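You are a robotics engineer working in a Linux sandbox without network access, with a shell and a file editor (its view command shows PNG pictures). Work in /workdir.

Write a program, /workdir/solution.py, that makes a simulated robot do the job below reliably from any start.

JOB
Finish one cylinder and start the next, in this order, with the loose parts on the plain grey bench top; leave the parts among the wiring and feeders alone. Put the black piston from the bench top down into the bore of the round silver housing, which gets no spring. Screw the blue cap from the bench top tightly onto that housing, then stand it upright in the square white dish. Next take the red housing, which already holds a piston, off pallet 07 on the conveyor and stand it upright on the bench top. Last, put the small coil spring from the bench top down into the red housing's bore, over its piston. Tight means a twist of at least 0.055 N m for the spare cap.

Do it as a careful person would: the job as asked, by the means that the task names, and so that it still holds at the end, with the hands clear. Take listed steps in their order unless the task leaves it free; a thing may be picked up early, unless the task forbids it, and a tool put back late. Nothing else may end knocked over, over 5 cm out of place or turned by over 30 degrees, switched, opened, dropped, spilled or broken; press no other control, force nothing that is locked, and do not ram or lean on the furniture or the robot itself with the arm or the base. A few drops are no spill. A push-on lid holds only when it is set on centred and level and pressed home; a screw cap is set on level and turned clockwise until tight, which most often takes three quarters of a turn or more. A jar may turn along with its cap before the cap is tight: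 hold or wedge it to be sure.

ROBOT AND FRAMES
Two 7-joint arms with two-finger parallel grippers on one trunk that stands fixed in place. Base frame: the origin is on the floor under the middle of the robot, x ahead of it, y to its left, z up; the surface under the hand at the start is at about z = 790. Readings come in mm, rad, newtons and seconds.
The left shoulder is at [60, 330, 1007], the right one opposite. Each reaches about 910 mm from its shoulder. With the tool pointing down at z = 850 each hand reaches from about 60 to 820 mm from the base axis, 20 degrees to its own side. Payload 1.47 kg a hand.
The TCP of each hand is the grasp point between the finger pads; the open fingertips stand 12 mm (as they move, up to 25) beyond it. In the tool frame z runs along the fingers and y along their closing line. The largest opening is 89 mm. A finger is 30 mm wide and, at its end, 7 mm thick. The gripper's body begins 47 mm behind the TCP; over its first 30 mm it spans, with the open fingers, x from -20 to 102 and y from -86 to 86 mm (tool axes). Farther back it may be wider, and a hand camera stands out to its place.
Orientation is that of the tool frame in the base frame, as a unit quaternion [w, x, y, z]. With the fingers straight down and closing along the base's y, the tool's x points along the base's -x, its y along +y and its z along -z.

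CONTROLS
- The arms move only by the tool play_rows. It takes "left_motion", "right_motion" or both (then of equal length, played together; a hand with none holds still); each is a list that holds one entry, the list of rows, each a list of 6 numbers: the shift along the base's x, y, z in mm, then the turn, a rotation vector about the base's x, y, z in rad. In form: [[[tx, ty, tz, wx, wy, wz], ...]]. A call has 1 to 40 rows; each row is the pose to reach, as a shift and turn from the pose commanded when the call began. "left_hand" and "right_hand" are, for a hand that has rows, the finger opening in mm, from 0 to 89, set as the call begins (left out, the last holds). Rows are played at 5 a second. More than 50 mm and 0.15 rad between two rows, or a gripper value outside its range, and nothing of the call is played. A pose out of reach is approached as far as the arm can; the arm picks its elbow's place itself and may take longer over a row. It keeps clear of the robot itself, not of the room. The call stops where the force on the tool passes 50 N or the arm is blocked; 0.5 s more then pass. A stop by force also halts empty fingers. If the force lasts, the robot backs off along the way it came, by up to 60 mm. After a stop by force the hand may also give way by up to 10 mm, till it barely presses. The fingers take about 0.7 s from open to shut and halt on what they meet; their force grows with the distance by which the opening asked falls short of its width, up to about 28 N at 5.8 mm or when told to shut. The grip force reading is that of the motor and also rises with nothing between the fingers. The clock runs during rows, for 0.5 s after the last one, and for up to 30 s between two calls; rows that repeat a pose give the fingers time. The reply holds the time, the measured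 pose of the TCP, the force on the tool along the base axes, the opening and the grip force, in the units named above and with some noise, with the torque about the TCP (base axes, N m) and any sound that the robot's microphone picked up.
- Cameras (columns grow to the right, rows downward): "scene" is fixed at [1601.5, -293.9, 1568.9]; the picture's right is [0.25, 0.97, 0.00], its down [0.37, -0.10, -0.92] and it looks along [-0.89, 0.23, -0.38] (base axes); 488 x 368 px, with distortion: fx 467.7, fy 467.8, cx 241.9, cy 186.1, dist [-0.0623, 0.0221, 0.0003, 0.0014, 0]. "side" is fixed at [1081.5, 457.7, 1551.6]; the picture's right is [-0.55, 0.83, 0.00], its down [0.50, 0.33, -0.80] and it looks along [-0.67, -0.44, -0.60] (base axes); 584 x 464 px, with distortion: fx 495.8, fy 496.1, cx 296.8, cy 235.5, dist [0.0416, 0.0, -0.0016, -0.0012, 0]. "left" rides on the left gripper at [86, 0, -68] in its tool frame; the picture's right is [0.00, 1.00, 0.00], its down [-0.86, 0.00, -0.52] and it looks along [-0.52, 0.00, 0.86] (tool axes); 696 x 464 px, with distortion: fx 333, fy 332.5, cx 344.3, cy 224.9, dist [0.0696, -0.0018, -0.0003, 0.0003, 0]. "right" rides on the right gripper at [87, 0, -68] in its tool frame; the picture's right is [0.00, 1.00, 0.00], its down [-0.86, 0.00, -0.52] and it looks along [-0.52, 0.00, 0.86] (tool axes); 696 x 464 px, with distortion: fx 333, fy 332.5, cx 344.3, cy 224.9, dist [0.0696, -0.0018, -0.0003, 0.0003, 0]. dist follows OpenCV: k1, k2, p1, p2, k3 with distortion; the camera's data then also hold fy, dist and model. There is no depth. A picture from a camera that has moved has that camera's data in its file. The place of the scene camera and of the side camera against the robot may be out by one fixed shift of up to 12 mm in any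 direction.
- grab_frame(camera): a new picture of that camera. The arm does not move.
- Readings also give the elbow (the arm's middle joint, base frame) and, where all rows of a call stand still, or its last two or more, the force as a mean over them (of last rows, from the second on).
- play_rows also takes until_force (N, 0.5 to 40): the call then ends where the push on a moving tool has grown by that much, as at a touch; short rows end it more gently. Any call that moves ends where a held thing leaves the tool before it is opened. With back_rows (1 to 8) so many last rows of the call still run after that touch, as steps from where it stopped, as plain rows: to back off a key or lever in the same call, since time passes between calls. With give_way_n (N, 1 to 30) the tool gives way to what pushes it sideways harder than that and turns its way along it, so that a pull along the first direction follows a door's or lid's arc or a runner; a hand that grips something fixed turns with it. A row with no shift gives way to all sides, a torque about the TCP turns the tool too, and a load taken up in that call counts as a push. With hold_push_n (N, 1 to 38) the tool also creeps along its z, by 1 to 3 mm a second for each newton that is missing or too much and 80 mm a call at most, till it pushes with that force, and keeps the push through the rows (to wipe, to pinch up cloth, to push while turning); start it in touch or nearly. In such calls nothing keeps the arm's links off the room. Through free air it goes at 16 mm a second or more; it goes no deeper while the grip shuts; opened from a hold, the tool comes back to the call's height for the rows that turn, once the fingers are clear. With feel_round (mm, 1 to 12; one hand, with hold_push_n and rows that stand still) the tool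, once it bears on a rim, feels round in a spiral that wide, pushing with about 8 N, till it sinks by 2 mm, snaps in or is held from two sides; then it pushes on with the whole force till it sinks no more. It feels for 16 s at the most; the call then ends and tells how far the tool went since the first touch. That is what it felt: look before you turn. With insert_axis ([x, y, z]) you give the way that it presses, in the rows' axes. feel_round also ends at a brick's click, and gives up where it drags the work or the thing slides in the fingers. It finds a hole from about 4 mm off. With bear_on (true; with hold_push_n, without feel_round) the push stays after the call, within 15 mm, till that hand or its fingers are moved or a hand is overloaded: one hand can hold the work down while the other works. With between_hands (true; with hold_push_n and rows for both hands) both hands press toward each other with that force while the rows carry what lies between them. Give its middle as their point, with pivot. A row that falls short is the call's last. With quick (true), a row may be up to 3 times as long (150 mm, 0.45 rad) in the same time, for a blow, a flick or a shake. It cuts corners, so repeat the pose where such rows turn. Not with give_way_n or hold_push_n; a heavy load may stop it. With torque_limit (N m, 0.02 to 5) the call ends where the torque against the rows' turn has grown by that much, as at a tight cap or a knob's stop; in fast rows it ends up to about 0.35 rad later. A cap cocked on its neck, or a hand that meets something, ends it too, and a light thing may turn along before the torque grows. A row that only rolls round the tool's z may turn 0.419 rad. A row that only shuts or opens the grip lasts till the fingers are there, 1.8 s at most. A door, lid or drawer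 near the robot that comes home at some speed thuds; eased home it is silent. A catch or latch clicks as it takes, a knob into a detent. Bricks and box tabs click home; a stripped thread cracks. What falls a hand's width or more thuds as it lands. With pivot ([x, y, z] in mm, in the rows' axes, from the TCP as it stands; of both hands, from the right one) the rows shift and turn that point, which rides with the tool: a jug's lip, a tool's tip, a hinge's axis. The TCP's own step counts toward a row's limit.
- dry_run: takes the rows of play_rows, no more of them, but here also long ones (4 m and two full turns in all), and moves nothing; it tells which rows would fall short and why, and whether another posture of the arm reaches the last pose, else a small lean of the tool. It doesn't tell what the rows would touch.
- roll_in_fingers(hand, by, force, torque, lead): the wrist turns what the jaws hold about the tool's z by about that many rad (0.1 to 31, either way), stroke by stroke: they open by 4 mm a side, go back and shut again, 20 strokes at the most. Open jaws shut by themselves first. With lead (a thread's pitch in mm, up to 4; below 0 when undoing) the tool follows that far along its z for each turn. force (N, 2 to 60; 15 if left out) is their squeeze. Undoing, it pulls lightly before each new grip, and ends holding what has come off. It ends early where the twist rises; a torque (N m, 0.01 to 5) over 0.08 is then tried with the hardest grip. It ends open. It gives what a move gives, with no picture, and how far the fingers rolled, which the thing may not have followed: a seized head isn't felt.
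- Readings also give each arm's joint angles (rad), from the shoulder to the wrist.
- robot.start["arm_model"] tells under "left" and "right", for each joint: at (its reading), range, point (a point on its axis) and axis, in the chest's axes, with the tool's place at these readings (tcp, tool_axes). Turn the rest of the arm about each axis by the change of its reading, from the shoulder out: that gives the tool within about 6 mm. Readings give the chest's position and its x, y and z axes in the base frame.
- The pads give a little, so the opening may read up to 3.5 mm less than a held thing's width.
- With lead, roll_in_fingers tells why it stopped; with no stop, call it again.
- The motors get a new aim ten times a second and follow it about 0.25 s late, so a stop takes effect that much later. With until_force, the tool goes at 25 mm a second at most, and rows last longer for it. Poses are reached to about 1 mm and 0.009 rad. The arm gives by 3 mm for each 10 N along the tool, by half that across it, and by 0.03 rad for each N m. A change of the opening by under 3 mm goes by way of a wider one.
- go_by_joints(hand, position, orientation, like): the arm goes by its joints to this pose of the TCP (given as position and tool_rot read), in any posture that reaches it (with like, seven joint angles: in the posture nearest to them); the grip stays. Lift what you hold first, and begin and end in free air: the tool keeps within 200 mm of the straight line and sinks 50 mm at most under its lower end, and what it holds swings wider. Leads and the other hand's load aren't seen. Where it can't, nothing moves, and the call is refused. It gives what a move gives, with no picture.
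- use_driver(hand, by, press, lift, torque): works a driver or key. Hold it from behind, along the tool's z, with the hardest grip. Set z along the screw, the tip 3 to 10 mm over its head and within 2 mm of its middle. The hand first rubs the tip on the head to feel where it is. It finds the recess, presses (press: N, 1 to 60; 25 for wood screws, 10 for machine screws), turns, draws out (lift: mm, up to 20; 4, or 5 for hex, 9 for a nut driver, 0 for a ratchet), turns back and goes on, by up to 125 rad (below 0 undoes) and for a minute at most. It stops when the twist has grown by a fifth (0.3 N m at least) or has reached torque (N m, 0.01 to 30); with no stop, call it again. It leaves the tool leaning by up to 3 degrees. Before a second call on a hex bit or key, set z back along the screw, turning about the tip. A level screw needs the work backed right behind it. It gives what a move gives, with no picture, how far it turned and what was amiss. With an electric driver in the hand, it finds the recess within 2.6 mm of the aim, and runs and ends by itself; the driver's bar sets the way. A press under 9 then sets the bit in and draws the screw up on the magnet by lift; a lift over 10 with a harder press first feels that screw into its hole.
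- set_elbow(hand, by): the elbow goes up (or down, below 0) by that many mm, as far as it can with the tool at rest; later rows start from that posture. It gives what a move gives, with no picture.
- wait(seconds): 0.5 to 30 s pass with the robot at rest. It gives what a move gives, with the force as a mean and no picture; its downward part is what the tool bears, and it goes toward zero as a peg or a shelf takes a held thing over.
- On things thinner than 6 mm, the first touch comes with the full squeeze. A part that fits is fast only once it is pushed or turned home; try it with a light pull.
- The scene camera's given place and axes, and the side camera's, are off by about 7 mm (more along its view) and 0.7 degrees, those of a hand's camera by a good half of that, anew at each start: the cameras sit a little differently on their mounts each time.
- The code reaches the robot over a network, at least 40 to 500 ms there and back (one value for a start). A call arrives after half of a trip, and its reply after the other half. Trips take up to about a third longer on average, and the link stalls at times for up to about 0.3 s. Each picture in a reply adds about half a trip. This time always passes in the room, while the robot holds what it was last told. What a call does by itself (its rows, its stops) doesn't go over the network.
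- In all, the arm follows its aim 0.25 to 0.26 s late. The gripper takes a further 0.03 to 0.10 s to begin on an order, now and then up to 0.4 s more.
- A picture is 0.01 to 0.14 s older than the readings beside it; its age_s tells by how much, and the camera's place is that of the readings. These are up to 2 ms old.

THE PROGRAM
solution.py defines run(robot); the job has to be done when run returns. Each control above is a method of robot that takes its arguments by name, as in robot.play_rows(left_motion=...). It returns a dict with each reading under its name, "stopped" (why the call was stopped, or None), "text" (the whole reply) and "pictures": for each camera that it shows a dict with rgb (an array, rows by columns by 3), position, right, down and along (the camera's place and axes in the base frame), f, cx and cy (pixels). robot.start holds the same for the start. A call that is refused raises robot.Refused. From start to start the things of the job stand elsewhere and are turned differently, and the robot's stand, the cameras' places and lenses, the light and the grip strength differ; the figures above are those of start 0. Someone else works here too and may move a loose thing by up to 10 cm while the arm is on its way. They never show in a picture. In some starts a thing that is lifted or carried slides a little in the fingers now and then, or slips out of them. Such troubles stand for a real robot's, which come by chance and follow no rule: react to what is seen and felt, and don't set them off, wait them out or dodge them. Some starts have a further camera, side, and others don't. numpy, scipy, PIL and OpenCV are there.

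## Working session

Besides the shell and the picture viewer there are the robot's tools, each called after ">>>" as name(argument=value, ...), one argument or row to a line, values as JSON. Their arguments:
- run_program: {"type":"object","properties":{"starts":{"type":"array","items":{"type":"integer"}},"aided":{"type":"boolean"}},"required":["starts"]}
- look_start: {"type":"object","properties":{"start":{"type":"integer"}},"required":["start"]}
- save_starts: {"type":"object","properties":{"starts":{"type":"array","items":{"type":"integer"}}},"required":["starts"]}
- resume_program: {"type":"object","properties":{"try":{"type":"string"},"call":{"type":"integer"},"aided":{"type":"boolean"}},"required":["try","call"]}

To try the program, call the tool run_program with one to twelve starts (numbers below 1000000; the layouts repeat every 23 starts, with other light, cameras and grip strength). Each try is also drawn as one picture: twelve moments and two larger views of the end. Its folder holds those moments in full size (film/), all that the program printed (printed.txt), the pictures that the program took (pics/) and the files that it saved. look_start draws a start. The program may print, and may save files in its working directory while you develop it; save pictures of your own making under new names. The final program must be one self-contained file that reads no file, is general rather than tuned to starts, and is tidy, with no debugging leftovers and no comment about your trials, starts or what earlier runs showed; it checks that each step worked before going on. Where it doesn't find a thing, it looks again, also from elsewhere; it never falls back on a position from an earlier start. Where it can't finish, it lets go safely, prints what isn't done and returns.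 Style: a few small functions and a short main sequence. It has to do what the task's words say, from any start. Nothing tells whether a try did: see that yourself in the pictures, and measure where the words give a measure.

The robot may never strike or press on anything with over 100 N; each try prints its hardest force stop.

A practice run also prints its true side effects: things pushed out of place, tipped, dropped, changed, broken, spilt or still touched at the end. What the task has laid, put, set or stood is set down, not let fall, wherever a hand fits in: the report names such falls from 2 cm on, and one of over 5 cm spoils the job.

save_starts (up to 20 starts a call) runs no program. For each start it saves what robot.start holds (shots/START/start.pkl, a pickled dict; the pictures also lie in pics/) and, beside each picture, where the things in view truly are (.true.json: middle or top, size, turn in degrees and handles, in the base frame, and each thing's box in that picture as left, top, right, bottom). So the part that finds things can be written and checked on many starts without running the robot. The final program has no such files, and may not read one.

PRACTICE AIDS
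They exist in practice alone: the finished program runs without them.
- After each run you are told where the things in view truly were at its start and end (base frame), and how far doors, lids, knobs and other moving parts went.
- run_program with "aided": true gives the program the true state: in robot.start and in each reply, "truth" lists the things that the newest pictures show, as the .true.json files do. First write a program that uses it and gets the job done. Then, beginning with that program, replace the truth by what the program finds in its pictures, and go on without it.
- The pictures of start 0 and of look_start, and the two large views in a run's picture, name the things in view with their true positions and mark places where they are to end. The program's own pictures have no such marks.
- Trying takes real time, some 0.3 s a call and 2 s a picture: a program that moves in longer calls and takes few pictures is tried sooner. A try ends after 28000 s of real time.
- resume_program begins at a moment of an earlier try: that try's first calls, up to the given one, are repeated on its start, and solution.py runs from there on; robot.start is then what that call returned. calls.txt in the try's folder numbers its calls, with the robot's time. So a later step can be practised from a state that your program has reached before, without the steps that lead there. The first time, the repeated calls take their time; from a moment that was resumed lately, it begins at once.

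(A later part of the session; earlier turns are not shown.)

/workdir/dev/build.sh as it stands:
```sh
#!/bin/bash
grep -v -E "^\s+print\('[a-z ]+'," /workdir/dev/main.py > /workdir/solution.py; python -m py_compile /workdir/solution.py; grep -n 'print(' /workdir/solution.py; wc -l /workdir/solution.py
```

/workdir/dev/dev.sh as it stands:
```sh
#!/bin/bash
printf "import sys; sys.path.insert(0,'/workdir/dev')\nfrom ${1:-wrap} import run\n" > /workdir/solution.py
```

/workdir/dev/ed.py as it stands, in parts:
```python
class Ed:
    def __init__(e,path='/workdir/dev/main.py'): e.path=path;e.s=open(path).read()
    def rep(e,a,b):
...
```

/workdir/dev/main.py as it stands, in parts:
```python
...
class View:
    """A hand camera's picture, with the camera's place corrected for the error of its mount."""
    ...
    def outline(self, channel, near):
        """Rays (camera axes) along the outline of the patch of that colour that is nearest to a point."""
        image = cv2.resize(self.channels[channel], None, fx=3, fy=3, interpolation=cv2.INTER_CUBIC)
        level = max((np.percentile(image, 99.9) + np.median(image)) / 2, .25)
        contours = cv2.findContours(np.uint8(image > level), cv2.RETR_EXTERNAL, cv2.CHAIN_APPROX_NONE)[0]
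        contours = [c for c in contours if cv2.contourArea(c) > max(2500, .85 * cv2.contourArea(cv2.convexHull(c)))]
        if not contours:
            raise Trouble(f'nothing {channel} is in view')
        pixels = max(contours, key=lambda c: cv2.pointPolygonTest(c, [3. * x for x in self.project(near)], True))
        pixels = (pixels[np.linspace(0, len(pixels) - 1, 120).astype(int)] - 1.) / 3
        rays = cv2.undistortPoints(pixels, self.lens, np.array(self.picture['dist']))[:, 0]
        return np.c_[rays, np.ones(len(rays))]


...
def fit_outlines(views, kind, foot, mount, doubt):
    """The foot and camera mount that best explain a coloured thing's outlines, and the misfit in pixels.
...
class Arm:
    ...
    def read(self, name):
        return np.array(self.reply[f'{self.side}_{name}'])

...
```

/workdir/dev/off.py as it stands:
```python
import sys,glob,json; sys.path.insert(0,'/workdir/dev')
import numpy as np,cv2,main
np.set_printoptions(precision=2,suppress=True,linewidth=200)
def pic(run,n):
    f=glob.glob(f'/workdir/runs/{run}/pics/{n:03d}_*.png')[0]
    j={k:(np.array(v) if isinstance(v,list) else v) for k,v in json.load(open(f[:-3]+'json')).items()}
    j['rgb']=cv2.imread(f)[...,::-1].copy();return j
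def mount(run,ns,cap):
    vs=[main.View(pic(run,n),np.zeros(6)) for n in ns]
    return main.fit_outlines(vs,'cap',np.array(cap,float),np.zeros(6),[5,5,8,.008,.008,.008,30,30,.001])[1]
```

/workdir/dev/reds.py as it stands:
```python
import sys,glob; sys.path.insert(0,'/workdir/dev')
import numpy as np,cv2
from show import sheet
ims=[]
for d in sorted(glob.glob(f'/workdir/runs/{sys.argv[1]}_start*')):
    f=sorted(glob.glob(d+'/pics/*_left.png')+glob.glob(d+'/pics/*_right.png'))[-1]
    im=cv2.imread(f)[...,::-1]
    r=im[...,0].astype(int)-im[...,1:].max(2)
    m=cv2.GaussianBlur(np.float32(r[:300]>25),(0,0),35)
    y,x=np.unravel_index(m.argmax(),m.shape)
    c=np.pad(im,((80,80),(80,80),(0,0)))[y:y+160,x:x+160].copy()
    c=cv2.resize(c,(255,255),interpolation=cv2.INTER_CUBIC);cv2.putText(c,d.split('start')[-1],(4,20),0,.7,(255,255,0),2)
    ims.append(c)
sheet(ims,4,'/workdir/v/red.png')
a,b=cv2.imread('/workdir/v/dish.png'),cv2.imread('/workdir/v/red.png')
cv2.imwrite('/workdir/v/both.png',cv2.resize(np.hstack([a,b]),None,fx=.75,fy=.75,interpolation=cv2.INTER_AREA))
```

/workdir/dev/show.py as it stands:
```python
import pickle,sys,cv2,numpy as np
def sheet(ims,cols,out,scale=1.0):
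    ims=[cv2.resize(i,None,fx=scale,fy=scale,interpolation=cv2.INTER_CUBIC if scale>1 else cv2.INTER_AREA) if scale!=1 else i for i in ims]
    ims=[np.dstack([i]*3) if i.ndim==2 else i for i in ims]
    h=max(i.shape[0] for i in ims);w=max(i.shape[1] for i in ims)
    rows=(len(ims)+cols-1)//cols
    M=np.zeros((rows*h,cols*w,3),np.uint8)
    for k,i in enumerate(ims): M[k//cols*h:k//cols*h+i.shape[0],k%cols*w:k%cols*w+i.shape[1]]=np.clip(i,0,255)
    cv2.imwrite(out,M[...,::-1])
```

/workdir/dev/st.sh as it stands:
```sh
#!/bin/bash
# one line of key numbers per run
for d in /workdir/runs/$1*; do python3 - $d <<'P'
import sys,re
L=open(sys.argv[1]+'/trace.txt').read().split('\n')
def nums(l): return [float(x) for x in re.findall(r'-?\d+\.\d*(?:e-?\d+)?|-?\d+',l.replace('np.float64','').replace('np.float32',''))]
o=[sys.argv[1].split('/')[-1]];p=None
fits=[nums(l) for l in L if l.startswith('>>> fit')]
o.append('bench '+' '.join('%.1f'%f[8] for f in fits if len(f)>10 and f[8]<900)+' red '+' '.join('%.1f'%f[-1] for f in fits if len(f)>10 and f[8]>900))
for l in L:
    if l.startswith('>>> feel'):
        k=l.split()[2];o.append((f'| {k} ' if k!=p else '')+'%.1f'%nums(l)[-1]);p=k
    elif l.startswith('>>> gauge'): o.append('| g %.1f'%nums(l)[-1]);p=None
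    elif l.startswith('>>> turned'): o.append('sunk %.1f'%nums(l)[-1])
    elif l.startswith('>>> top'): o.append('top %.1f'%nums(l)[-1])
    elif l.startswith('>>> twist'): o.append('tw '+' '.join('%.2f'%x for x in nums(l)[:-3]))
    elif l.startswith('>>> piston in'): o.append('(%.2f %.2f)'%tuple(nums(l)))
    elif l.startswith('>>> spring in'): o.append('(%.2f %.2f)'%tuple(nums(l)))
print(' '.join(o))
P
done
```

View /workdir/v/a.png

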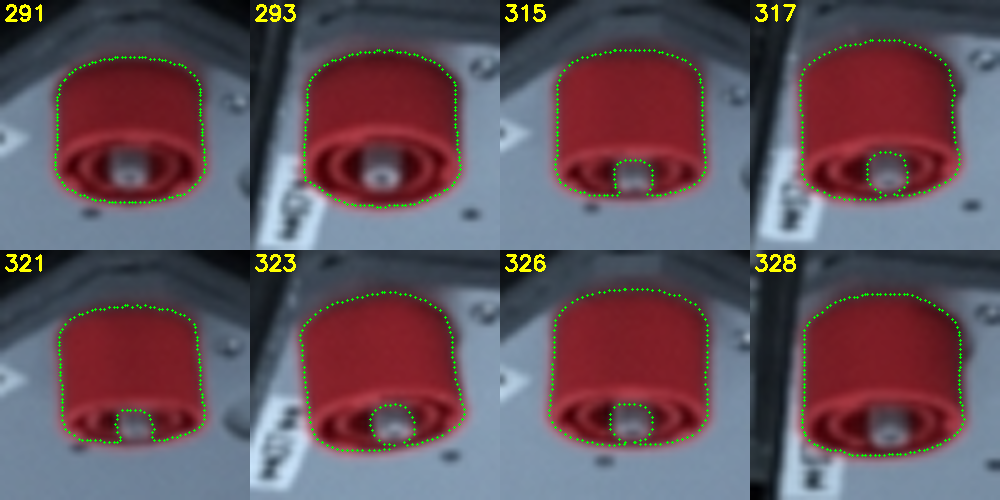

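```bash
cd /workdir; python - <<'P'
p='/workdir/dev/main.py';s=open(p).read()
a="""        pixels = (pixels[np.linspace(0, len(pixels) - 1, 120).astype(int)] - 1.) / 3
"""
b="""        hull = cv2.convexHull(pixels)       # a rod in front of a rim cuts a notch, which is left out
        pixels = pixels[[cv2.pointPolygonTest(hull, pixel[0].tolist(), True) < 4 for pixel in pixels]]
        pixels = (pixels[np.linspace(0, len(pixels) - 1, 120).astype(int)] - 1.) / 3
"""
assert s.count(a)==1
open(p,'w').write(s.replace(a,b))
P
python - <<'P'
import sys; sys.path.insert(0,'/workdir/dev')
from off import *
run='054_start420'
m=mount(run,(19,21,23,26,28,31),(400,-20,790))
for ns in ((291,293),(315,317),(321,323),(326,328),(368,370),(376,379)):
    vs=[main.View(pic(run,n),m) for n in ns]
    main.fit_outlines(vs,'red housing',np.array([690,354,1010.]),m,[1e-6]*6+[300]*3)
P
dev/dev.sh wrap
```

```text
fit [-3.93 -1.13 -0.2 ] [ 0.08  0.42 -0.14] [400.27 -20.32 790.     0.36] 0.4175474898640932
fit [-3.93 -1.13 -0.2 ] [ 0.08  0.42 -0.14] [742.17 363.49 963.25   1.99] 1.0962804655445266
fit [-3.93 -1.13 -0.2 ] [ 0.08  0.42 -0.14] [741.04 362.51 964.02   1.8 ] 1.1593989694608073
fit [-3.93 -1.13 -0.2 ] [ 0.08  0.42 -0.14] [740.15 361.95 965.07   1.88] 1.282424582513534
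fit [-3.93 -1.13 -0.2 ] [ 0.08  0.42 -0.14] [741.01 362.18 963.79   1.77] 1.118369160879847
fit [-3.93 -1.13 -0.2 ] [ 0.08  0.42 -0.14] [740.8  362.46 964.23   1.75] 1.0661415286290046
fit [-3.93 -1.13 -0.2 ] [ 0.08  0.42 -0.14] [741.04 362.57 963.83   1.78] 1.0933319532976489
```

>>> run_program(
  starts=[416],
  aided=true,
)

```text
start 416: the program ran to its end; ended at 323 s after 209 calls; force stops 0; side effects: none; picture: runs/055_start416/film.png
truly, at the start (base frame, mm): large piston middle [306.0, 52.0, 802.0], turned -51.0 degrees; housing silver top [517.0, 85.0, 793.0], turned -172.0 degrees; large-bore housing middle [517.0, 85.0, 802.0], turned 110.0 degrees; weighing dish top [365.0, -178.0, 793.0], turned 30.0 degrees; large-bore housing middle [742.0, 363.0, 973.0], turned -100.0 degrees; assembly bench top top [430.0, -400.0, 790.0], turned -90.0 degrees; coil spring middle [447.0, -34.0, 798.0], turned -142.0 degrees; housing red top [742.0, 363.0, 964.0], turned -90.0 degrees; spare cap middle [400.0, -20.0, 794.0], turned -90.0 degrees; weighing dish middle [365.0, -178.0, 795.0], turned 30.0 degrees
truly, at the end (base frame, mm): large piston middle [365.0, -178.0, 808.0], turned 129.0 degrees; housing silver top [365.0, -177.0, 796.0], turned -18.0 degrees; large-bore housing middle [365.0, -177.0, 805.0], turned -96.0 degrees; weighing dish top [365.0, -178.0, 793.0], turned 30.0 degrees; large-bore housing middle [450.0, 80.0, 802.0], turned -136.0 degrees; assembly bench top top [430.0, -400.0, 790.0], turned -90.0 degrees; coil spring middle [448.0, 81.0, 805.0], turned -138.0 degrees; housing red top [450.0, 80.0, 793.0], turned -126.0 degrees; near limit switch middle [600.0, 398.0, 939.0], slid to -0.0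 (shut 0.0, open 4.0); spare cap middle [365.0, -177.0, 818.0], turned 97.0 degrees; weighing dish middle [365.0, -178.0, 795.0], turned 30.0 degrees; small piston middle [460.0, -197.0, 802.0], turned -90.0 degrees
truly, parts that move: near limit switch slides from 0 (shut) to 4 (open) mm: -0 at the start, -0 to -0 on the way, -0 at the end; gauge plunger slides from 0 (shut) to 55 (open) mm: -0 at the start, -0 to -0 on the way, -0 at the end; spring slide slides from 0 (shut) to 80 (open) mm: 0 at the start, 0 to 0 on the way, 0 at the end; conveyor clamp knob turns from 0 (shut) to 180 (open) degrees: 0 at the start, 0 to 0 on the way, 0 at the end; clamp link slides from -5 (shut) to 5 (open) mm: 0 at the start, 0 to 0 on the way, 0 at the end; plate clamp knob turns from 0 (shut) to 180 (open) degrees: 0 at the start, 0 to 0 on the way, 0 at the end
```

```bash
cd /workdir; dev/st.sh 055; grep -E "inhand|feel spring" runs/055*/trace.txt; ls runs/055*/pics | grep png | tail -4 | tr '\n' ' '; sed -n '186,215p' runs/054_start416/calls.txt | tr '\n' ';'; python - <<'P'
import sys; sys.path.insert(0,'/workdir/dev')
from off import *
from show import sheet
ims=[]
n55=int(sorted(glob.glob('/workdir/runs/055_start416/pics/*_left.png'))[-2].split('/')[-1][:3])
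for run,n in (('054_start416',229),('054_start416',322),('054_start416',344),('055_start416',n55)):
    im=pic(run,n)['rgb']
    c=cv2.resize(np.vstack([im[60:200,290:430],im[250:350,290:430]]),None,fx=2.5,fy=2.5,interpolation=cv2.INTER_CUBIC)
    cv2.putText(c,f'{run[:3]} #{n}',(4,20),0,.7,(255,255,0),2);ims.append(c)
sheet(ims,4,'v/a.png')
P
```

```text
055_start416 bench 789.2 790.1 788.8 790.1 red 1.0 1.1 (0.47 0.91) | piston -13.7 (0.16 0.93) | g -0.3 | cap -3.1 sunk 3.6 top 0.2 tw 0.08 0.11 0.09 0.16 0.07 0.12 0.16 (0.91 0.56) | spring -9.7 (0.77 -0.14)
>>> inhand piston [ 0.4 -0.2  0.1] tilt 0
>>> inhand cap [ 0.2 -0.  -0.1] tilt 0
>>> inhand cylinder [-1.1 -0.3 -0.1] tilt 0
>>> inhand spring [-0.  -0.5 -0.4] tilt 0
>>> feel spring [0. 0. 0.] [-0.97  0.32 -9.7 ]
218_left.png 220_left.png 232_left.png 242_left.png 186 292.6 s grab_frame;187 293.8 s play_rows;188 294.7 s play_rows;189 295.6 s play_rows;190 297.2 s play_rows;191 301.1 s play_rows;192 301.9 s play_rows;193 303.1 s play_rows;194 304.2 s play_rows;195 307.2 s play_rows;196 307.2 s grab_frame;197 309.1 s play_rows;198 309.8 s play_rows;199 310.6 s play_rows;200 312.6 s play_rows;201 313.3 s play_rows;202 314.1 s play_rows;203 314.8 s play_rows;204 316.8 s play_rows;205 318.0 s play_rows;206 318.8 s play_rows;207 320.7 s play_rows;208 321.9 s play_rows;209 322.6 s play_rows;210 323.4 s play_rows;211 324.1 s play_rows;212 325.8 s play_rows;213 326.9 s play_rows;214 327.7 s play_rows;215 328.4 s play_rows;
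```

View /workdir/v/a.png

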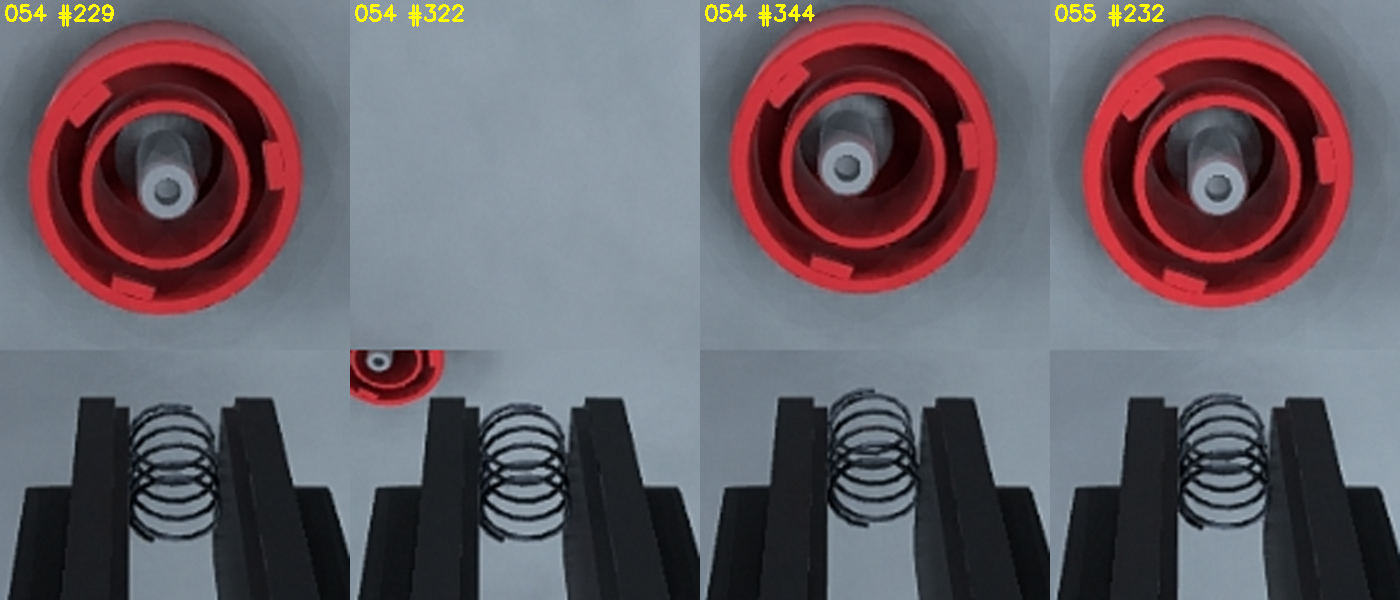

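```bash
cd /workdir; dev/build.sh; awk 'length>125' solution.py; diff dev/solution_v6.py solution.py; cp solution.py dev/solution_v7.py
```

```text
891:            print(f'{step.__name__}: {trouble}')
893:            print(f'{step.__name__}: {reason}')
902:            print('Not done: ' + ', '.join(step.__name__ for step, _ in STEPS[number:]))
906 /workdir/solution.py
128a129,130
>         hull = cv2.convexHull(pixels)       # a rod in front of a rim cuts a notch, which is left out
>         pixels = pixels[[cv2.pointPolygonTest(hull, pixel[0].tolist(), True) < 4 for pixel in pixels]]
```

>>> run_program(
  starts=[424,425,426,427,428,429,430,431,432,433,434,435],
)

```text
start 424: the program ran to its end; ended at 315 s after 213 calls; force stops 0; side effects: none; picture: runs/056_start424/film.png
truly, at the start (base frame, mm): large piston middle [384.0, 154.0, 802.0], turned 65.0 degrees; housing silver top [448.0, 42.0, 793.0], turned -169.0 degrees; large-bore housing middle [448.0, 42.0, 802.0], turned 113.0 degrees; weighing dish top [566.0, 81.0, 793.0], turned 11.0 degrees; large-bore housing middle [742.0, 363.0, 973.0], turned -100.0 degrees; assembly bench top top [430.0, -400.0, 790.0], turned -90.0 degrees; coil spring middle [454.0, 188.0, 798.0], turned -41.0 degrees; housing red top [742.0, 363.0, 964.0], turned -90.0 degrees
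truly, at the end (base frame, mm): large piston middle [566.0, 81.0, 808.0], turned 176.0 degrees; housing silver top [566.0, 81.0, 796.0], turned -51.0 degrees; large-bore housing middle [566.0, 81.0, 805.0], turned -129.0 degrees; weighing dish top [566.0, 81.0, 793.0], turned 11.0 degrees; large-bore housing middle [427.0, 83.0, 802.0], turned -137.0 degrees; assembly bench top top [430.0, -400.0, 790.0], turned -90.0 degrees; coil spring middle [427.0, 84.0, 805.0], turned -71.0 degrees; housing red top [427.0, 83.0, 793.0], turned -127.0 degrees
truly, parts that move: gauge plunger slides from 0 (shut) to 55 (open) mm: -0 at the start, -0 to -0 on the way, -0 at the end; spring slide slides from 0 (shut) to 80 (open) mm: 0 at the start, 0 to 0 on the way, 0 at the end; plate clamp knob turns from 0 (shut) to 180 (open) degrees: 0 at the start, 0 to 0 on the way, 0 at the end; clamp link slides from -5 (shut) to 5 (open) mm: 0 at the start, 0 to 0 on the way, 0 at the end; conveyor clamp knob turns from 0 (shut) to 180 (open) degrees: 0 at the start, 0 to 0 on the way, 0 at the end; near limit switch slides from 0 (shut) to 4 (open) mm: -0 at the start, -0 to -0 on the way, -0 at the end
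insert_spring: the fingers missed the spring

start 425: the program ran to its end; ended at 403 s after 228 calls; force stops 0; side effects: none; picture: runs/056_start425/film.png
truly, at the start (base frame, mm): large piston middle [248.0, 246.0, 802.0], turned 140.0 degrees; housing silver top [572.0, -51.0, 793.0], turned 155.0 degrees; large-bore housing middle [572.0, -51.0, 802.0], turned 77.0 degrees; weighing dish top [480.0, 212.0, 793.0], turned -65.0 degrees; large-bore housing middle [742.0, 413.0, 973.0], turned -100.0 degrees; assembly bench top top [430.0, -350.0, 790.0], turned -90.0 degrees; coil spring middle [274.0, -20.0, 798.0], turned 60.0 degrees; housing red top [742.0, 413.0, 964.0], turned -90.0 degrees
truly, at the end (base frame, mm): large piston middle [481.0, 212.0, 808.0], turned 87.0 degrees; housing silver top [480.0, 213.0, 796.0], turned -146.0 degrees; large-bore housing middle [480.0, 213.0, 805.0], turned 136.0 degrees; weighing dish top [480.0, 212.0, 793.0], turned -65.0 degrees; large-bore housing middle [418.0, 79.0, 802.0], turned -141.0 degrees; assembly bench top top [430.0, -350.0, 790.0], turned -90.0 degrees; coil spring middle [418.0, 79.0, 805.0], turned 39.0 degrees; housing red top [418.0, 79.0, 793.0], turned -131.0 degrees; spare cap middle [480.0, 213.0, 818.0], turned -139.0 degrees
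truly, parts that move: spring slide slides from 0 (shut) to 80 (open) mm: 0 at the start, 0 to 0 on the way, 0 at the end; gauge plunger slides from 0 (shut) to 55 (open) mm: -0 at the start, -0 to -0 on the way, -0 at the end; conveyor clamp knob turns from 0 (shut) to 180 (open) degrees: 0 at the start, 0 to 0 on the way, 0 at the end; clamp link slides from -5 (shut) to 5 (open) mm: 0 at the start, 0 to 0 on the way, 0 at the end; plate clamp knob turns from 0 (shut) to 180 (open) degrees: 0 at the start, 0 to 0 on the way, 0 at the end; near limit switch slides from 0 (shut) to 4 (open) mm: -0 at the start, -0 to -0 on the way, -0 at the end
insert_spring: the fingers missed the spring

start 426: the program ran to its end; ended at 347 s after 193 calls; force stops 0; side effects: none; picture: runs/056_start426/film.png
truly, at the start (base frame, mm): large piston middle [263.0, 165.0, 802.0], turned 44.0 degrees; housing silver top [373.0, 167.0, 793.0], turned 84.0 degrees; large-bore housing middle [373.0, 167.0, 802.0], turned 6.0 degrees; weighing dish top [341.0, -146.0, 793.0], turned 159.0 degrees; large-bore housing middle [692.0, 363.0, 973.0], turned -100.0 degrees; assembly bench top top [380.0, -400.0, 790.0], turned -90.0 degrees; coil spring middle [264.0, 26.0, 798.0], turned -83.0 degrees; housing red top [692.0, 363.0, 964.0], turned -90.0 degrees; weighing dish middle [341.0, -146.0, 795.0], turned 159.0 degrees; small piston middle [410.0, -232.0, 802.0], turned -90.0 degrees; spare cap middle [350.0, -20.0, 794.0], turned -90.0 degrees
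truly, at the end (base frame, mm): large piston middle [341.0, -148.0, 808.0], turned -166.0 degrees; housing silver top [342.0, -148.0, 796.0], turned -114.0 degrees; large-bore housing middle [342.0, -148.0, 805.0], turned 168.0 degrees; weighing dish top [341.0, -146.0, 793.0], turned 159.0 degrees; large-bore housing middle [448.0, 92.0, 802.0], turned -136.0 degrees; assembly bench top top [380.0, -400.0, 790.0], turned -90.0 degrees; coil spring middle [448.0, 93.0, 805.0], turned -61.0 degrees; housing red top [448.0, 92.0, 793.0], turned -126.0 degrees; small piston middle [410.0, -232.0, 802.0], turned -90.0 degrees; spare cap middle [342.0, -148.0, 818.0], turned -7.0 degrees; weighing dish middle [341.0, -146.0, 795.0], turned 159.0 degrees
truly, parts that move: gauge plunger slides from 0 (shut) to 55 (open) mm: -0 at the start, -0 to -0 on the way, -0 at the end; spring slide slides from 0 (shut) to 80 (open) mm: 0 at the start, 0 to 0 on the way, 0 at the end; conveyor clamp knob turns from 0 (shut) to 180 (open) degrees: 0 at the start, 0 to 0 on the way, 0 at the end; clamp link slides from -5 (shut) to 5 (open) mm: 0 at the start, 0 to 0 on the way, 0 at the end; plate clamp knob turns from 0 (shut) to 180 (open) degrees: 0 at the start, 0 to 0 on the way, 0 at the end; near limit switch slides from 0 (shut) to 4 (open) mm: -0 at the start, -0 to -0 on the way, -0 at the end

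start 427: the program ran to its end; ended at 435 s after 229 calls; force stops 0; side effects: none; picture: runs/056_start427/film.png
truly, at the start (base frame, mm): large piston middle [256.0, -63.0, 802.0], turned 168.0 degrees; housing silver top [261.0, 186.0, 793.0], turned -5.0 degrees; large-bore housing middle [261.0, 186.0, 802.0], turned -83.0 degrees; weighing dish top [472.0, 125.0, 793.0], turned 77.0 degrees; large-bore housing middle [742.0, 413.0, 973.0], turned -100.0 degrees; assembly bench top top [430.0, -350.0, 790.0], turned -90.0 degrees; coil spring middle [291.0, 9.0, 798.0], turned -90.0 degrees; housing red top [742.0, 413.0, 964.0], turned -90.0 degrees; small piston middle [413.0, -70.0, 802.0], turned -90.0 degrees; spare cap middle [400.0, 30.0, 794.0], turned -90.0 degrees; weighing dish middle [472.0, 125.0, 795.0], turned 77.0 degrees
truly, at the end (base frame, mm): large piston middle [472.0, 125.0, 808.0], turned -162.0 degrees; housing silver top [472.0, 125.0, 796.0], turned 69.0 degrees; large-bore housing middle [472.0, 125.0, 805.0], turned -9.0 degrees; weighing dish top [472.0, 125.0, 793.0], turned 77.0 degrees; large-bore housing middle [382.0, 40.0, 802.0], turned -149.0 degrees; assembly bench top top [430.0, -350.0, 790.0], turned -90.0 degrees; housing red top [382.0, 40.0, 793.0], turned -139.0 degrees; near limit switch middle [600.0, 448.0, 939.0], slid to -0.0 (shut 0.0, open 4.0)
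truly, parts that move: near limit switch slides from 0 (shut) to 4 (open) mm: -0 at the start, -0 to -0 on the way, -0 at the end; gauge plunger slides from 0 (shut) to 55 (open) mm: -0 at the start, -0 to -0 on the way, -0 at the end; spring slide slides from 0 (shut) to 80 (open) mm: 0 at the start, 0 to 0 on the way, 0 at the end; conveyor clamp knob turns from 0 (shut) to 180 (open) degrees: 0 at the start, 0 to 0 on the way, 0 at the end; clamp link slides from -5 (shut) to 5 (open) mm: 0 at the start, 0 to 0 on the way, 0 at the end; plate clamp knob turns from 0 (shut) to 180 (open) degrees: 0 at the start, 0 to 0 on the way, 0 at the end

start 428: the program ran to its end; ended at 339 s after 224 calls; force stops 0; side effects: none; picture: runs/056_start428/film.png
truly, at the start (base frame, mm): large piston middle [447.0, -91.0, 802.0], turned -69.0 degrees; housing silver top [383.0, 182.0, 793.0], turned 96.0 degrees; large-bore housing middle [383.0, 182.0, 802.0], turned 18.0 degrees; weighing dish top [370.0, -300.0, 793.0], turned 111.0 degrees; large-bore housing middle [742.0, 313.0, 973.0], turned -100.0 degrees; assembly bench top top [430.0, -450.0, 790.0], turned -90.0 degrees; coil spring middle [473.0, 151.0, 798.0], turned 137.0 degrees; housing red top [742.0, 313.0, 964.0], turned -90.0 degrees; spare cap middle [400.0, -70.0, 794.0], turned -90.0 degrees; small piston middle [460.0, -244.0, 802.0], turned -90.0 degrees; weighing dish middle [370.0, -300.0, 795.0], turned 111.0 degrees
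truly, at the end (base frame, mm): large piston middle [370.0, -299.0, 808.0], turned -171.0 degrees; housing silver top [370.0, -300.0, 796.0], turned -101.0 degrees; large-bore housing middle [370.0, -300.0, 805.0], turned -179.0 degrees; weighing dish top [370.0, -300.0, 793.0], turned 111.0 degrees; large-bore housing middle [441.0, 68.0, 802.0], turned -133.0 degrees; assembly bench top top [430.0, -450.0, 790.0], turned -90.0 degrees; coil spring middle [440.0, 68.0, 805.0], turned 176.0 degrees; housing red top [441.0, 68.0, 793.0], turned -123.0 degrees; spare cap middle [370.0, -300.0, 818.0], turned 98.0 degrees; weighing dish middle [370.0, -300.0, 795.0], turned 111.0 degrees; small piston middle [460.0, -244.0, 802.0], turned -90.0 degrees
truly, parts that move: gauge plunger slides from 0 (shut) to 55 (open) mm: -0 at the start, -0 to -0 on the way, -0 at the end; spring slide slides from 0 (shut) to 80 (open) mm: 0 at the start, 0 to 0 on the way, 0 at the end; conveyor clamp knob turns from 0 (shut) to 180 (open) degrees: 0 at the start, 0 to 0 on the way, 0 at the end; clamp link slides from -5 (shut) to 5 (open) mm: 0 at the start, 0 to 0 on the way, 0 at the end; plate clamp knob turns from 0 (shut) to 180 (open) degrees: 0 at the start, 0 to 0 on the way, 0 at the end; near limit switch slides from 0 (shut) to 4 (open) mm: -0 at the start, -0 to -0 on the way, -0 at the end

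start 429: the program ran to its end; ended at 339 s after 218 calls; force stops 0; side effects: none; picture: runs/056_start429/film.png
truly, at the start (base frame, mm): large piston middle [564.0, -21.0, 802.0], turned -36.0 degrees; housing silver top [329.0, -72.0, 793.0], turned -161.0 degrees; large-bore housing middle [329.0, -72.0, 802.0], turned 121.0 degrees; weighing dish top [472.0, -138.0, 793.0], turned 90.0 degrees; large-bore housing middle [742.0, 313.0, 973.0], turned -100.0 degrees; assembly bench top top [430.0, -450.0, 790.0], turned -90.0 degrees; coil spring middle [592.0, 39.0, 798.0], turned 84.0 degrees; housing red top [742.0, 313.0, 964.0], turned -90.0 degrees; near limit switch middle [600.0, 348.0, 939.0], slid to -0.0 (shut 0.0, open 4.0); small piston middle [460.0, -212.0, 802.0], turned -90.0 degrees; spare cap middle [400.0, -70.0, 794.0], turned -90.0 degrees; weighing dish middle [472.0, -138.0, 795.0], turned 90.0 degrees
truly, at the end (base frame, mm): large piston middle [473.0, -139.0, 808.0], turned 179.0 degrees; housing silver top [473.0, -139.0, 796.0], turned 52.0 degrees; large-bore housing middle [473.0, -139.0, 805.0], turned -26.0 degrees; weighing dish top [472.0, -138.0, 793.0], turned 90.0 degrees; large-bore housing middle [452.0, 79.0, 802.0], turned -131.0 degrees; assembly bench top top [430.0, -450.0, 790.0], turned -90.0 degrees; coil spring middle [452.0, 81.0, 805.0], turned 136.0 degrees; housing red top [452.0, 79.0, 793.0], turned -121.0 degrees; near limit switch middle [600.0, 348.0, 939.0], slid to -0.0 (shut 0.0, open 4.0); small piston middle [460.0, -212.0, 802.0], turned -90.0 degrees
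truly, parts that move: near limit switch slides from 0 (shut) to 4 (open) mm: -0 at the start, -0 to -0 on the way, -0 at the end; gauge plunger slides from 0 (shut) to 55 (open) mm: -0 at the start, -0 to -0 on the way, -0 at the end; spring slide slides from 0 (shut) to 80 (open) mm: 0 at the start, 0 to 0 on the way, 0 at the end; conveyor clamp knob turns from 0 (shut) to 180 (open) degrees: 0 at the start, 0 to 0 on the way, 0 at the end; clamp link slides from -5 (shut) to 5 (open) mm: 0 at the start, 0 to 0 on the way, 0 at the end; plate clamp knob turns from 0 (shut) to 180 (open) degrees: 0 at the start, 0 to 0 on the way, 0 at the end

start 430: the program ran to its end; ended at 309 s after 198 calls; force stops 0; side effects: none; picture: runs/056_start430/film.png
truly, at the start (base frame, mm): large piston middle [470.0, 3.0, 802.0], turned -113.0 degrees; housing silver top [259.0, 90.0, 793.0], turned -76.0 degrees; large-bore housing middle [259.0, 90.0, 802.0], turned -154.0 degrees; weighing dish top [523.0, -165.0, 793.0], turned 81.0 degrees; large-bore housing middle [742.0, 413.0, 973.0], turned -100.0 degrees; assembly bench top top [430.0, -350.0, 790.0], turned -90.0 degrees; coil spring middle [416.0, 188.0, 798.0], turned 14.0 degrees; housing red top [742.0, 413.0, 964.0], turned -90.0 degrees; spare cap middle [400.0, 30.0, 794.0], turned -90.0 degrees; near limit switch middle [600.0, 448.0, 939.0], slid to -0.0 (shut 0.0, open 4.0)
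truly, at the end (base frame, mm): large piston middle [524.0, -165.0, 808.0], turned -3.0 degrees; housing silver top [523.0, -165.0, 796.0], turned -1.0 degrees; large-bore housing middle [523.0, -165.0, 805.0], turned -79.0 degrees; weighing dish top [523.0, -165.0, 793.0], turned 81.0 degrees; large-bore housing middle [425.0, 90.0, 802.0], turned -140.0 degrees; assembly bench top top [430.0, -350.0, 790.0], turned -90.0 degrees; coil spring middle [426.0, 90.0, 805.0], turned -3.0 degrees; housing red top [425.0, 90.0, 793.0], turned -130.0 degrees; near limit switch middle [600.0, 448.0, 939.0], slid to -0.0 (shut 0.0, open 4.0)
truly, parts that move: near limit switch slides from 0 (shut) to 4 (open) mm: -0 at the start, -0 to -0 on the way, -0 at the end; gauge plunger slides from 0 (shut) to 55 (open) mm: -0 at the start, -0 to -0 on the way, -0 at the end; spring slide slides from 0 (shut) to 80 (open) mm: 0 at the start, 0 to 0 on the way, 0 at the end; conveyor clamp knob turns from 0 (shut) to 180 (open) degrees: 0 at the start, 0 to 0 on the way, 0 at the end; clamp link slides from -5 (shut) to 5 (open) mm: 0 at the start, 0 to 0 on the way, 0 at the end; plate clamp knob turns from 0 (shut) to 180 (open) degrees: 0 at the start, 0 to 0 on the way, 0 at the end

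start 431: the program ran to its end; ended at 348 s after 210 calls; force stops 0; side effects: none; picture: runs/056_start431/film.png
truly, at the start (base frame, mm): large piston middle [346.0, 47.0, 802.0], turned 142.0 degrees; housing silver top [489.0, 218.0, 793.0], turned 122.0 degrees; large-bore housing middle [489.0, 218.0, 802.0], turned 44.0 degrees; weighing dish top [385.0, -136.0, 793.0], turned -110.0 degrees; large-bore housing middle [742.0, 413.0, 973.0], turned -100.0 degrees; assembly bench top top [430.0, -350.0, 790.0], turned -90.0 degrees; coil spring middle [615.0, 203.0, 798.0], turned 153.0 degrees; housing red top [742.0, 413.0, 964.0], turned -90.0 degrees; spare cap middle [400.0, 30.0, 794.0], turned -90.0 degrees; small piston middle [460.0, -102.0, 802.0], turned -90.0 degrees; weighing dish middle [385.0, -136.0, 795.0], turned -110.0 degrees
truly, at the end (base frame, mm): large piston middle [386.0, -136.0, 808.0], turned 89.0 degrees; housing silver top [386.0, -137.0, 796.0], turned 3.0 degrees; large-bore housing middle [386.0, -137.0, 805.0], turned -75.0 degrees; weighing dish top [385.0, -136.0, 793.0], turned -110.0 degrees; large-bore housing middle [427.0, 99.0, 802.0], turned -138.0 degrees; assembly bench top top [430.0, -350.0, 790.0], turned -90.0 degrees; coil spring middle [427.0, 99.0, 805.0], turned 70.0 degrees; housing red top [427.0, 99.0, 793.0], turned -128.0 degrees; near limit switch middle [600.0, 448.0, 939.0], slid to -0.0 (shut 0.0, open 4.0); spare cap middle [386.0, -137.0, 818.0], turned 108.0 degrees
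truly, parts that move: near limit switch slides from 0 (shut) to 4 (open) mm: -0 at the start, -0 to -0 on the way, -0 at the end; gauge plunger slides from 0 (shut) to 55 (open) mm: -0 at the start, -0 to -0 on the way, -0 at the end; spring slide slides from 0 (shut) to 80 (open) mm: 0 at the start, 0 to 0 on the way, 0 at the end; conveyor clamp knob turns from 0 (shut) to 180 (open) degrees: 0 at the start, 0 to 0 on the way, 0 at the end; clamp link slides from -5 (shut) to 5 (open) mm: 0 at the start, 0 to 0 on the way, 0 at the end; plate clamp knob turns from 0 (shut) to 180 (open) degrees: 0 at the start, 0 to 0 on the way, 0 at the end

start 432: the program ran to its end; ended at 390 s after 220 calls; force stops 0; side effects: none; picture: runs/056_start432/film.png
truly, at the start (base frame, mm): large piston middle [499.0, -48.0, 802.0], turned 9.0 degrees; housing silver top [384.0, -199.0, 793.0], turned 127.0 degrees; large-bore housing middle [384.0, -199.0, 802.0], turned 49.0 degrees; weighing dish top [595.0, 96.0, 793.0], turned 126.0 degrees; large-bore housing middle [792.0, 363.0, 973.0], turned -100.0 degrees; assembly bench top top [480.0, -400.0, 790.0], turned -90.0 degrees; coil spring middle [522.0, 1.0, 798.0], turned -118.0 degrees; housing red top [792.0, 363.0, 964.0], turned -90.0 degrees; spare cap middle [450.0, -20.0, 794.0], turned -90.0 degrees; small piston middle [510.0, -219.0, 802.0], turned -90.0 degrees
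truly, at the end (base frame, mm): large piston middle [597.0, 96.0, 808.0], turned -113.0 degrees; housing silver top [597.0, 96.0, 796.0], turned 42.0 degrees; large-bore housing middle [597.0, 96.0, 805.0], turned -36.0 degrees; weighing dish top [595.0, 96.0, 793.0], turned 126.0 degrees; large-bore housing middle [450.0, 79.0, 802.0], turned -135.0 degrees; assembly bench top top [480.0, -400.0, 790.0], turned -90.0 degrees; coil spring middle [450.0, 79.0, 805.0], turned -68.0 degrees; housing red top [450.0, 79.0, 793.0], turned -125.0 degrees; near limit switch middle [650.0, 398.0, 939.0], slid to -0.0 (shut 0.0, open 4.0)
truly, parts that move: near limit switch slides from 0 (shut) to 4 (open) mm: -0 at the start, -0 to -0 on the way, -0 at the end; gauge plunger slides from 0 (shut) to 55 (open) mm: -0 at the start, -0 to -0 on the way, -0 at the end; clamp link slides from -5 (shut) to 5 (open) mm: 0 at the start, 0 to 0 on the way, 0 at the end; conveyor clamp knob turns from 0 (shut) to 180 (open) degrees: 0 at the start, 0 to 0 on the way, 0 at the end

start 433: the program ran to its end; ended at 358 s after 204 calls; force stops 0; side effects: none; picture: runs/056_start433/film.png
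truly, at the start (base frame, mm): large piston middle [388.0, 176.0, 802.0], turned 52.0 degrees; housing silver top [470.0, 234.0, 793.0], turned -93.0 degrees; large-bore housing middle [470.0, 234.0, 802.0], turned -171.0 degrees; weighing dish top [548.0, 6.0, 793.0], turned -165.0 degrees; large-bore housing middle [742.0, 363.0, 973.0], turned -100.0 degrees; assembly bench top top [430.0, -400.0, 790.0], turned -90.0 degrees; coil spring middle [544.0, 114.0, 798.0], turned 175.0 degrees; housing red top [742.0, 363.0, 964.0], turned -90.0 degrees; small piston middle [460.0, -58.0, 802.0], turned -90.0 degrees; spare cap middle [400.0, -20.0, 794.0], turned -90.0 degrees; near limit switch middle [600.0, 398.0, 939.0], slid to -0.0 (shut 0.0, open 4.0); weighing dish middle [548.0, 6.0, 795.0], turned -165.0 degrees
truly, at the end (base frame, mm): large piston middle [549.0, 6.0, 808.0], turned 95.0 degrees; housing silver top [548.0, 6.0, 796.0], turned -22.0 degrees; large-bore housing middle [548.0, 6.0, 805.0], turned -100.0 degrees; weighing dish top [548.0, 6.0, 793.0], turned -165.0 degrees; large-bore housing middle [433.0, 95.0, 802.0], turned -135.0 degrees; assembly bench top top [430.0, -400.0, 790.0], turned -90.0 degrees; coil spring middle [431.0, 96.0, 805.0], turned 165.0 degrees; housing red top [433.0, 95.0, 793.0], turned -125.0 degrees; near limit switch middle [600.0, 398.0, 939.0], slid to -0.0 (shut 0.0, open 4.0)
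truly, parts that move: near limit switch slides from 0 (shut) to 4 (open) mm: -0 at the start, -0 to -0 on the way, -0 at the end; gauge plunger slides from 0 (shut) to 55 (open) mm: -0 at the start, -0 to -0 on the way, -0 at the end; spring slide slides from 0 (shut) to 80 (open) mm: 0 at the start, 0 to 0 on the way, 0 at the end; conveyor clamp knob turns from 0 (shut) to 180 (open) degrees: 0 at the start, 0 to 0 on the way, 0 at the end; clamp link slides from -5 (shut) to 5 (open) mm: 0 at the start, 0 to 0 on the way, 0 at the end; plate clamp knob turns from 0 (shut) to 180 (open) degrees: 0 at the start, 0 to 0 on the way, 0 at the end

start 434: the program ran to its end; ended at 338 s after 230 calls; force stops 0; side effects: none; picture: runs/056_start434/film.png
truly, at the start (base frame, mm): large piston middle [227.0, 116.0, 802.0], turned 53.0 degrees; housing silver top [215.0, 47.0, 793.0], turned 3.0 degrees; large-bore housing middle [215.0, 47.0, 802.0], turned -75.0 degrees; weighing dish top [486.0, -207.0, 793.0], turned -152.0 degrees; large-bore housing middle [692.0, 363.0, 973.0], turned -100.0 degrees; assembly bench top top [380.0, -400.0, 790.0], turned -90.0 degrees; coil spring middle [395.0, 73.0, 798.0], turned 167.0 degrees; housing red top [692.0, 363.0, 964.0], turned -90.0 degrees; small piston middle [410.0, -178.0, 802.0], turned -90.0 degrees
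truly, at the end (base frame, mm): large piston middle [486.0, -208.0, 808.0], turned 54.0 degrees; housing silver top [486.0, -208.0, 796.0], turned 26.0 degrees; large-bore housing middle [486.0, -208.0, 805.0], turned -52.0 degrees; weighing dish top [486.0, -207.0, 793.0], turned -152.0 degrees; large-bore housing middle [477.0, 102.0, 802.0], turned -132.0 degrees; assembly bench top top [380.0, -400.0, 790.0], turned -90.0 degrees; coil spring middle [478.0, 102.0, 805.0], turned 179.0 degrees; housing red top [477.0, 102.0, 793.0], turned -122.0 degrees; spare cap middle [486.0, -208.0, 818.0], turned -136.0 degrees; small piston middle [410.0, -178.0, 802.0], turned -90.0 degrees
truly, parts that move: gauge plunger slides from 0 (shut) to 55 (open) mm: -0 at the start, -0 to -0 on the way, -0 at the end; spring slide slides from 0 (shut) to 80 (open) mm: 0 at the start, 0 to 0 on the way, 0 at the end; conveyor clamp knob turns from 0 (shut) to 180 (open) degrees: 0 at the start, 0 to 0 on the way, 0 at the end; clamp link slides from -5 (shut) to 5 (open) mm: 0 at the start, 0 to 0 on the way, 0 at the end; plate clamp knob turns from 0 (shut) to 180 (open) degrees: 0 at the start, 0 to 0 on the way, 0 at the end; near limit switch slides from 0 (shut) to 4 (open) mm: -0 at the start, -0 to -0 on the way, -0 at the end

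start 435: the program ran to its end; ended at 335 s after 210 calls; force stops 0; side effects: none; picture: runs/056_start435/film.png
truly, at the start (base frame, mm): large piston middle [248.0, -120.0, 802.0], turned -90.0 degrees; housing silver top [354.0, -158.0, 793.0], turned -173.0 degrees; large-bore housing middle [354.0, -158.0, 802.0], turned 109.0 degrees; weighing dish top [555.0, -221.0, 793.0], turned -150.0 degrees; large-bore housing middle [742.0, 313.0, 973.0], turned -100.0 degrees; assembly bench top top [430.0, -450.0, 790.0], turned -90.0 degrees; coil spring middle [283.0, 76.0, 798.0], turned 115.0 degrees; housing red top [742.0, 313.0, 964.0], turned -90.0 degrees; small piston middle [460.0, -207.0, 802.0], turned -90.0 degrees; spare cap middle [400.0, -70.0, 794.0], turned -90.0 degrees
truly, at the end (base frame, mm): large piston middle [556.0, -222.0, 808.0], turned 125.0 degrees; housing silver top [556.0, -222.0, 796.0], turned 7.0 degrees; large-bore housing middle [556.0, -222.0, 805.0], turned -71.0 degrees; weighing dish top [555.0, -221.0, 793.0], turned -150.0 degrees; large-bore housing middle [450.0, 80.0, 802.0], turned -131.0 degrees; assembly bench top top [430.0, -450.0, 790.0], turned -90.0 degrees; coil spring middle [450.0, 80.0, 805.0], turned 107.0 degrees; housing red top [450.0, 80.0, 793.0], turned -121.0 degrees; small piston middle [460.0, -207.0, 802.0], turned -90.0 degrees
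truly, parts that move: gauge plunger slides from 0 (shut) to 55 (open) mm: -0 at the start, -0 to -0 on the way, -0 at the end; spring slide slides from 0 (shut) to 80 (open) mm: 0 at the start, 0 to 0 on the way, 0 at the end; conveyor clamp knob turns from 0 (shut) to 180 (open) degrees: 0 at the start, 0 to 0 on the way, 0 at the end; clamp link slides from -5 (shut) to 5 (open) mm: 0 at the start, 0 to 0 on the way, 0 at the end; plate clamp knob turns from 0 (shut) to 180 (open) degrees: 0 at the start, 0 to 0 on the way, 0 at the end; near limit switch slides from 0 (shut) to 4 (open) mm: -0 at the start, -0 to -0 on the way, -0 at the end
```

```bash
cd /workdir; python dev/dishes.py 056; cp v/a.png v/dish.png; python dev/reds.py 056
```

```text
(no output)
```

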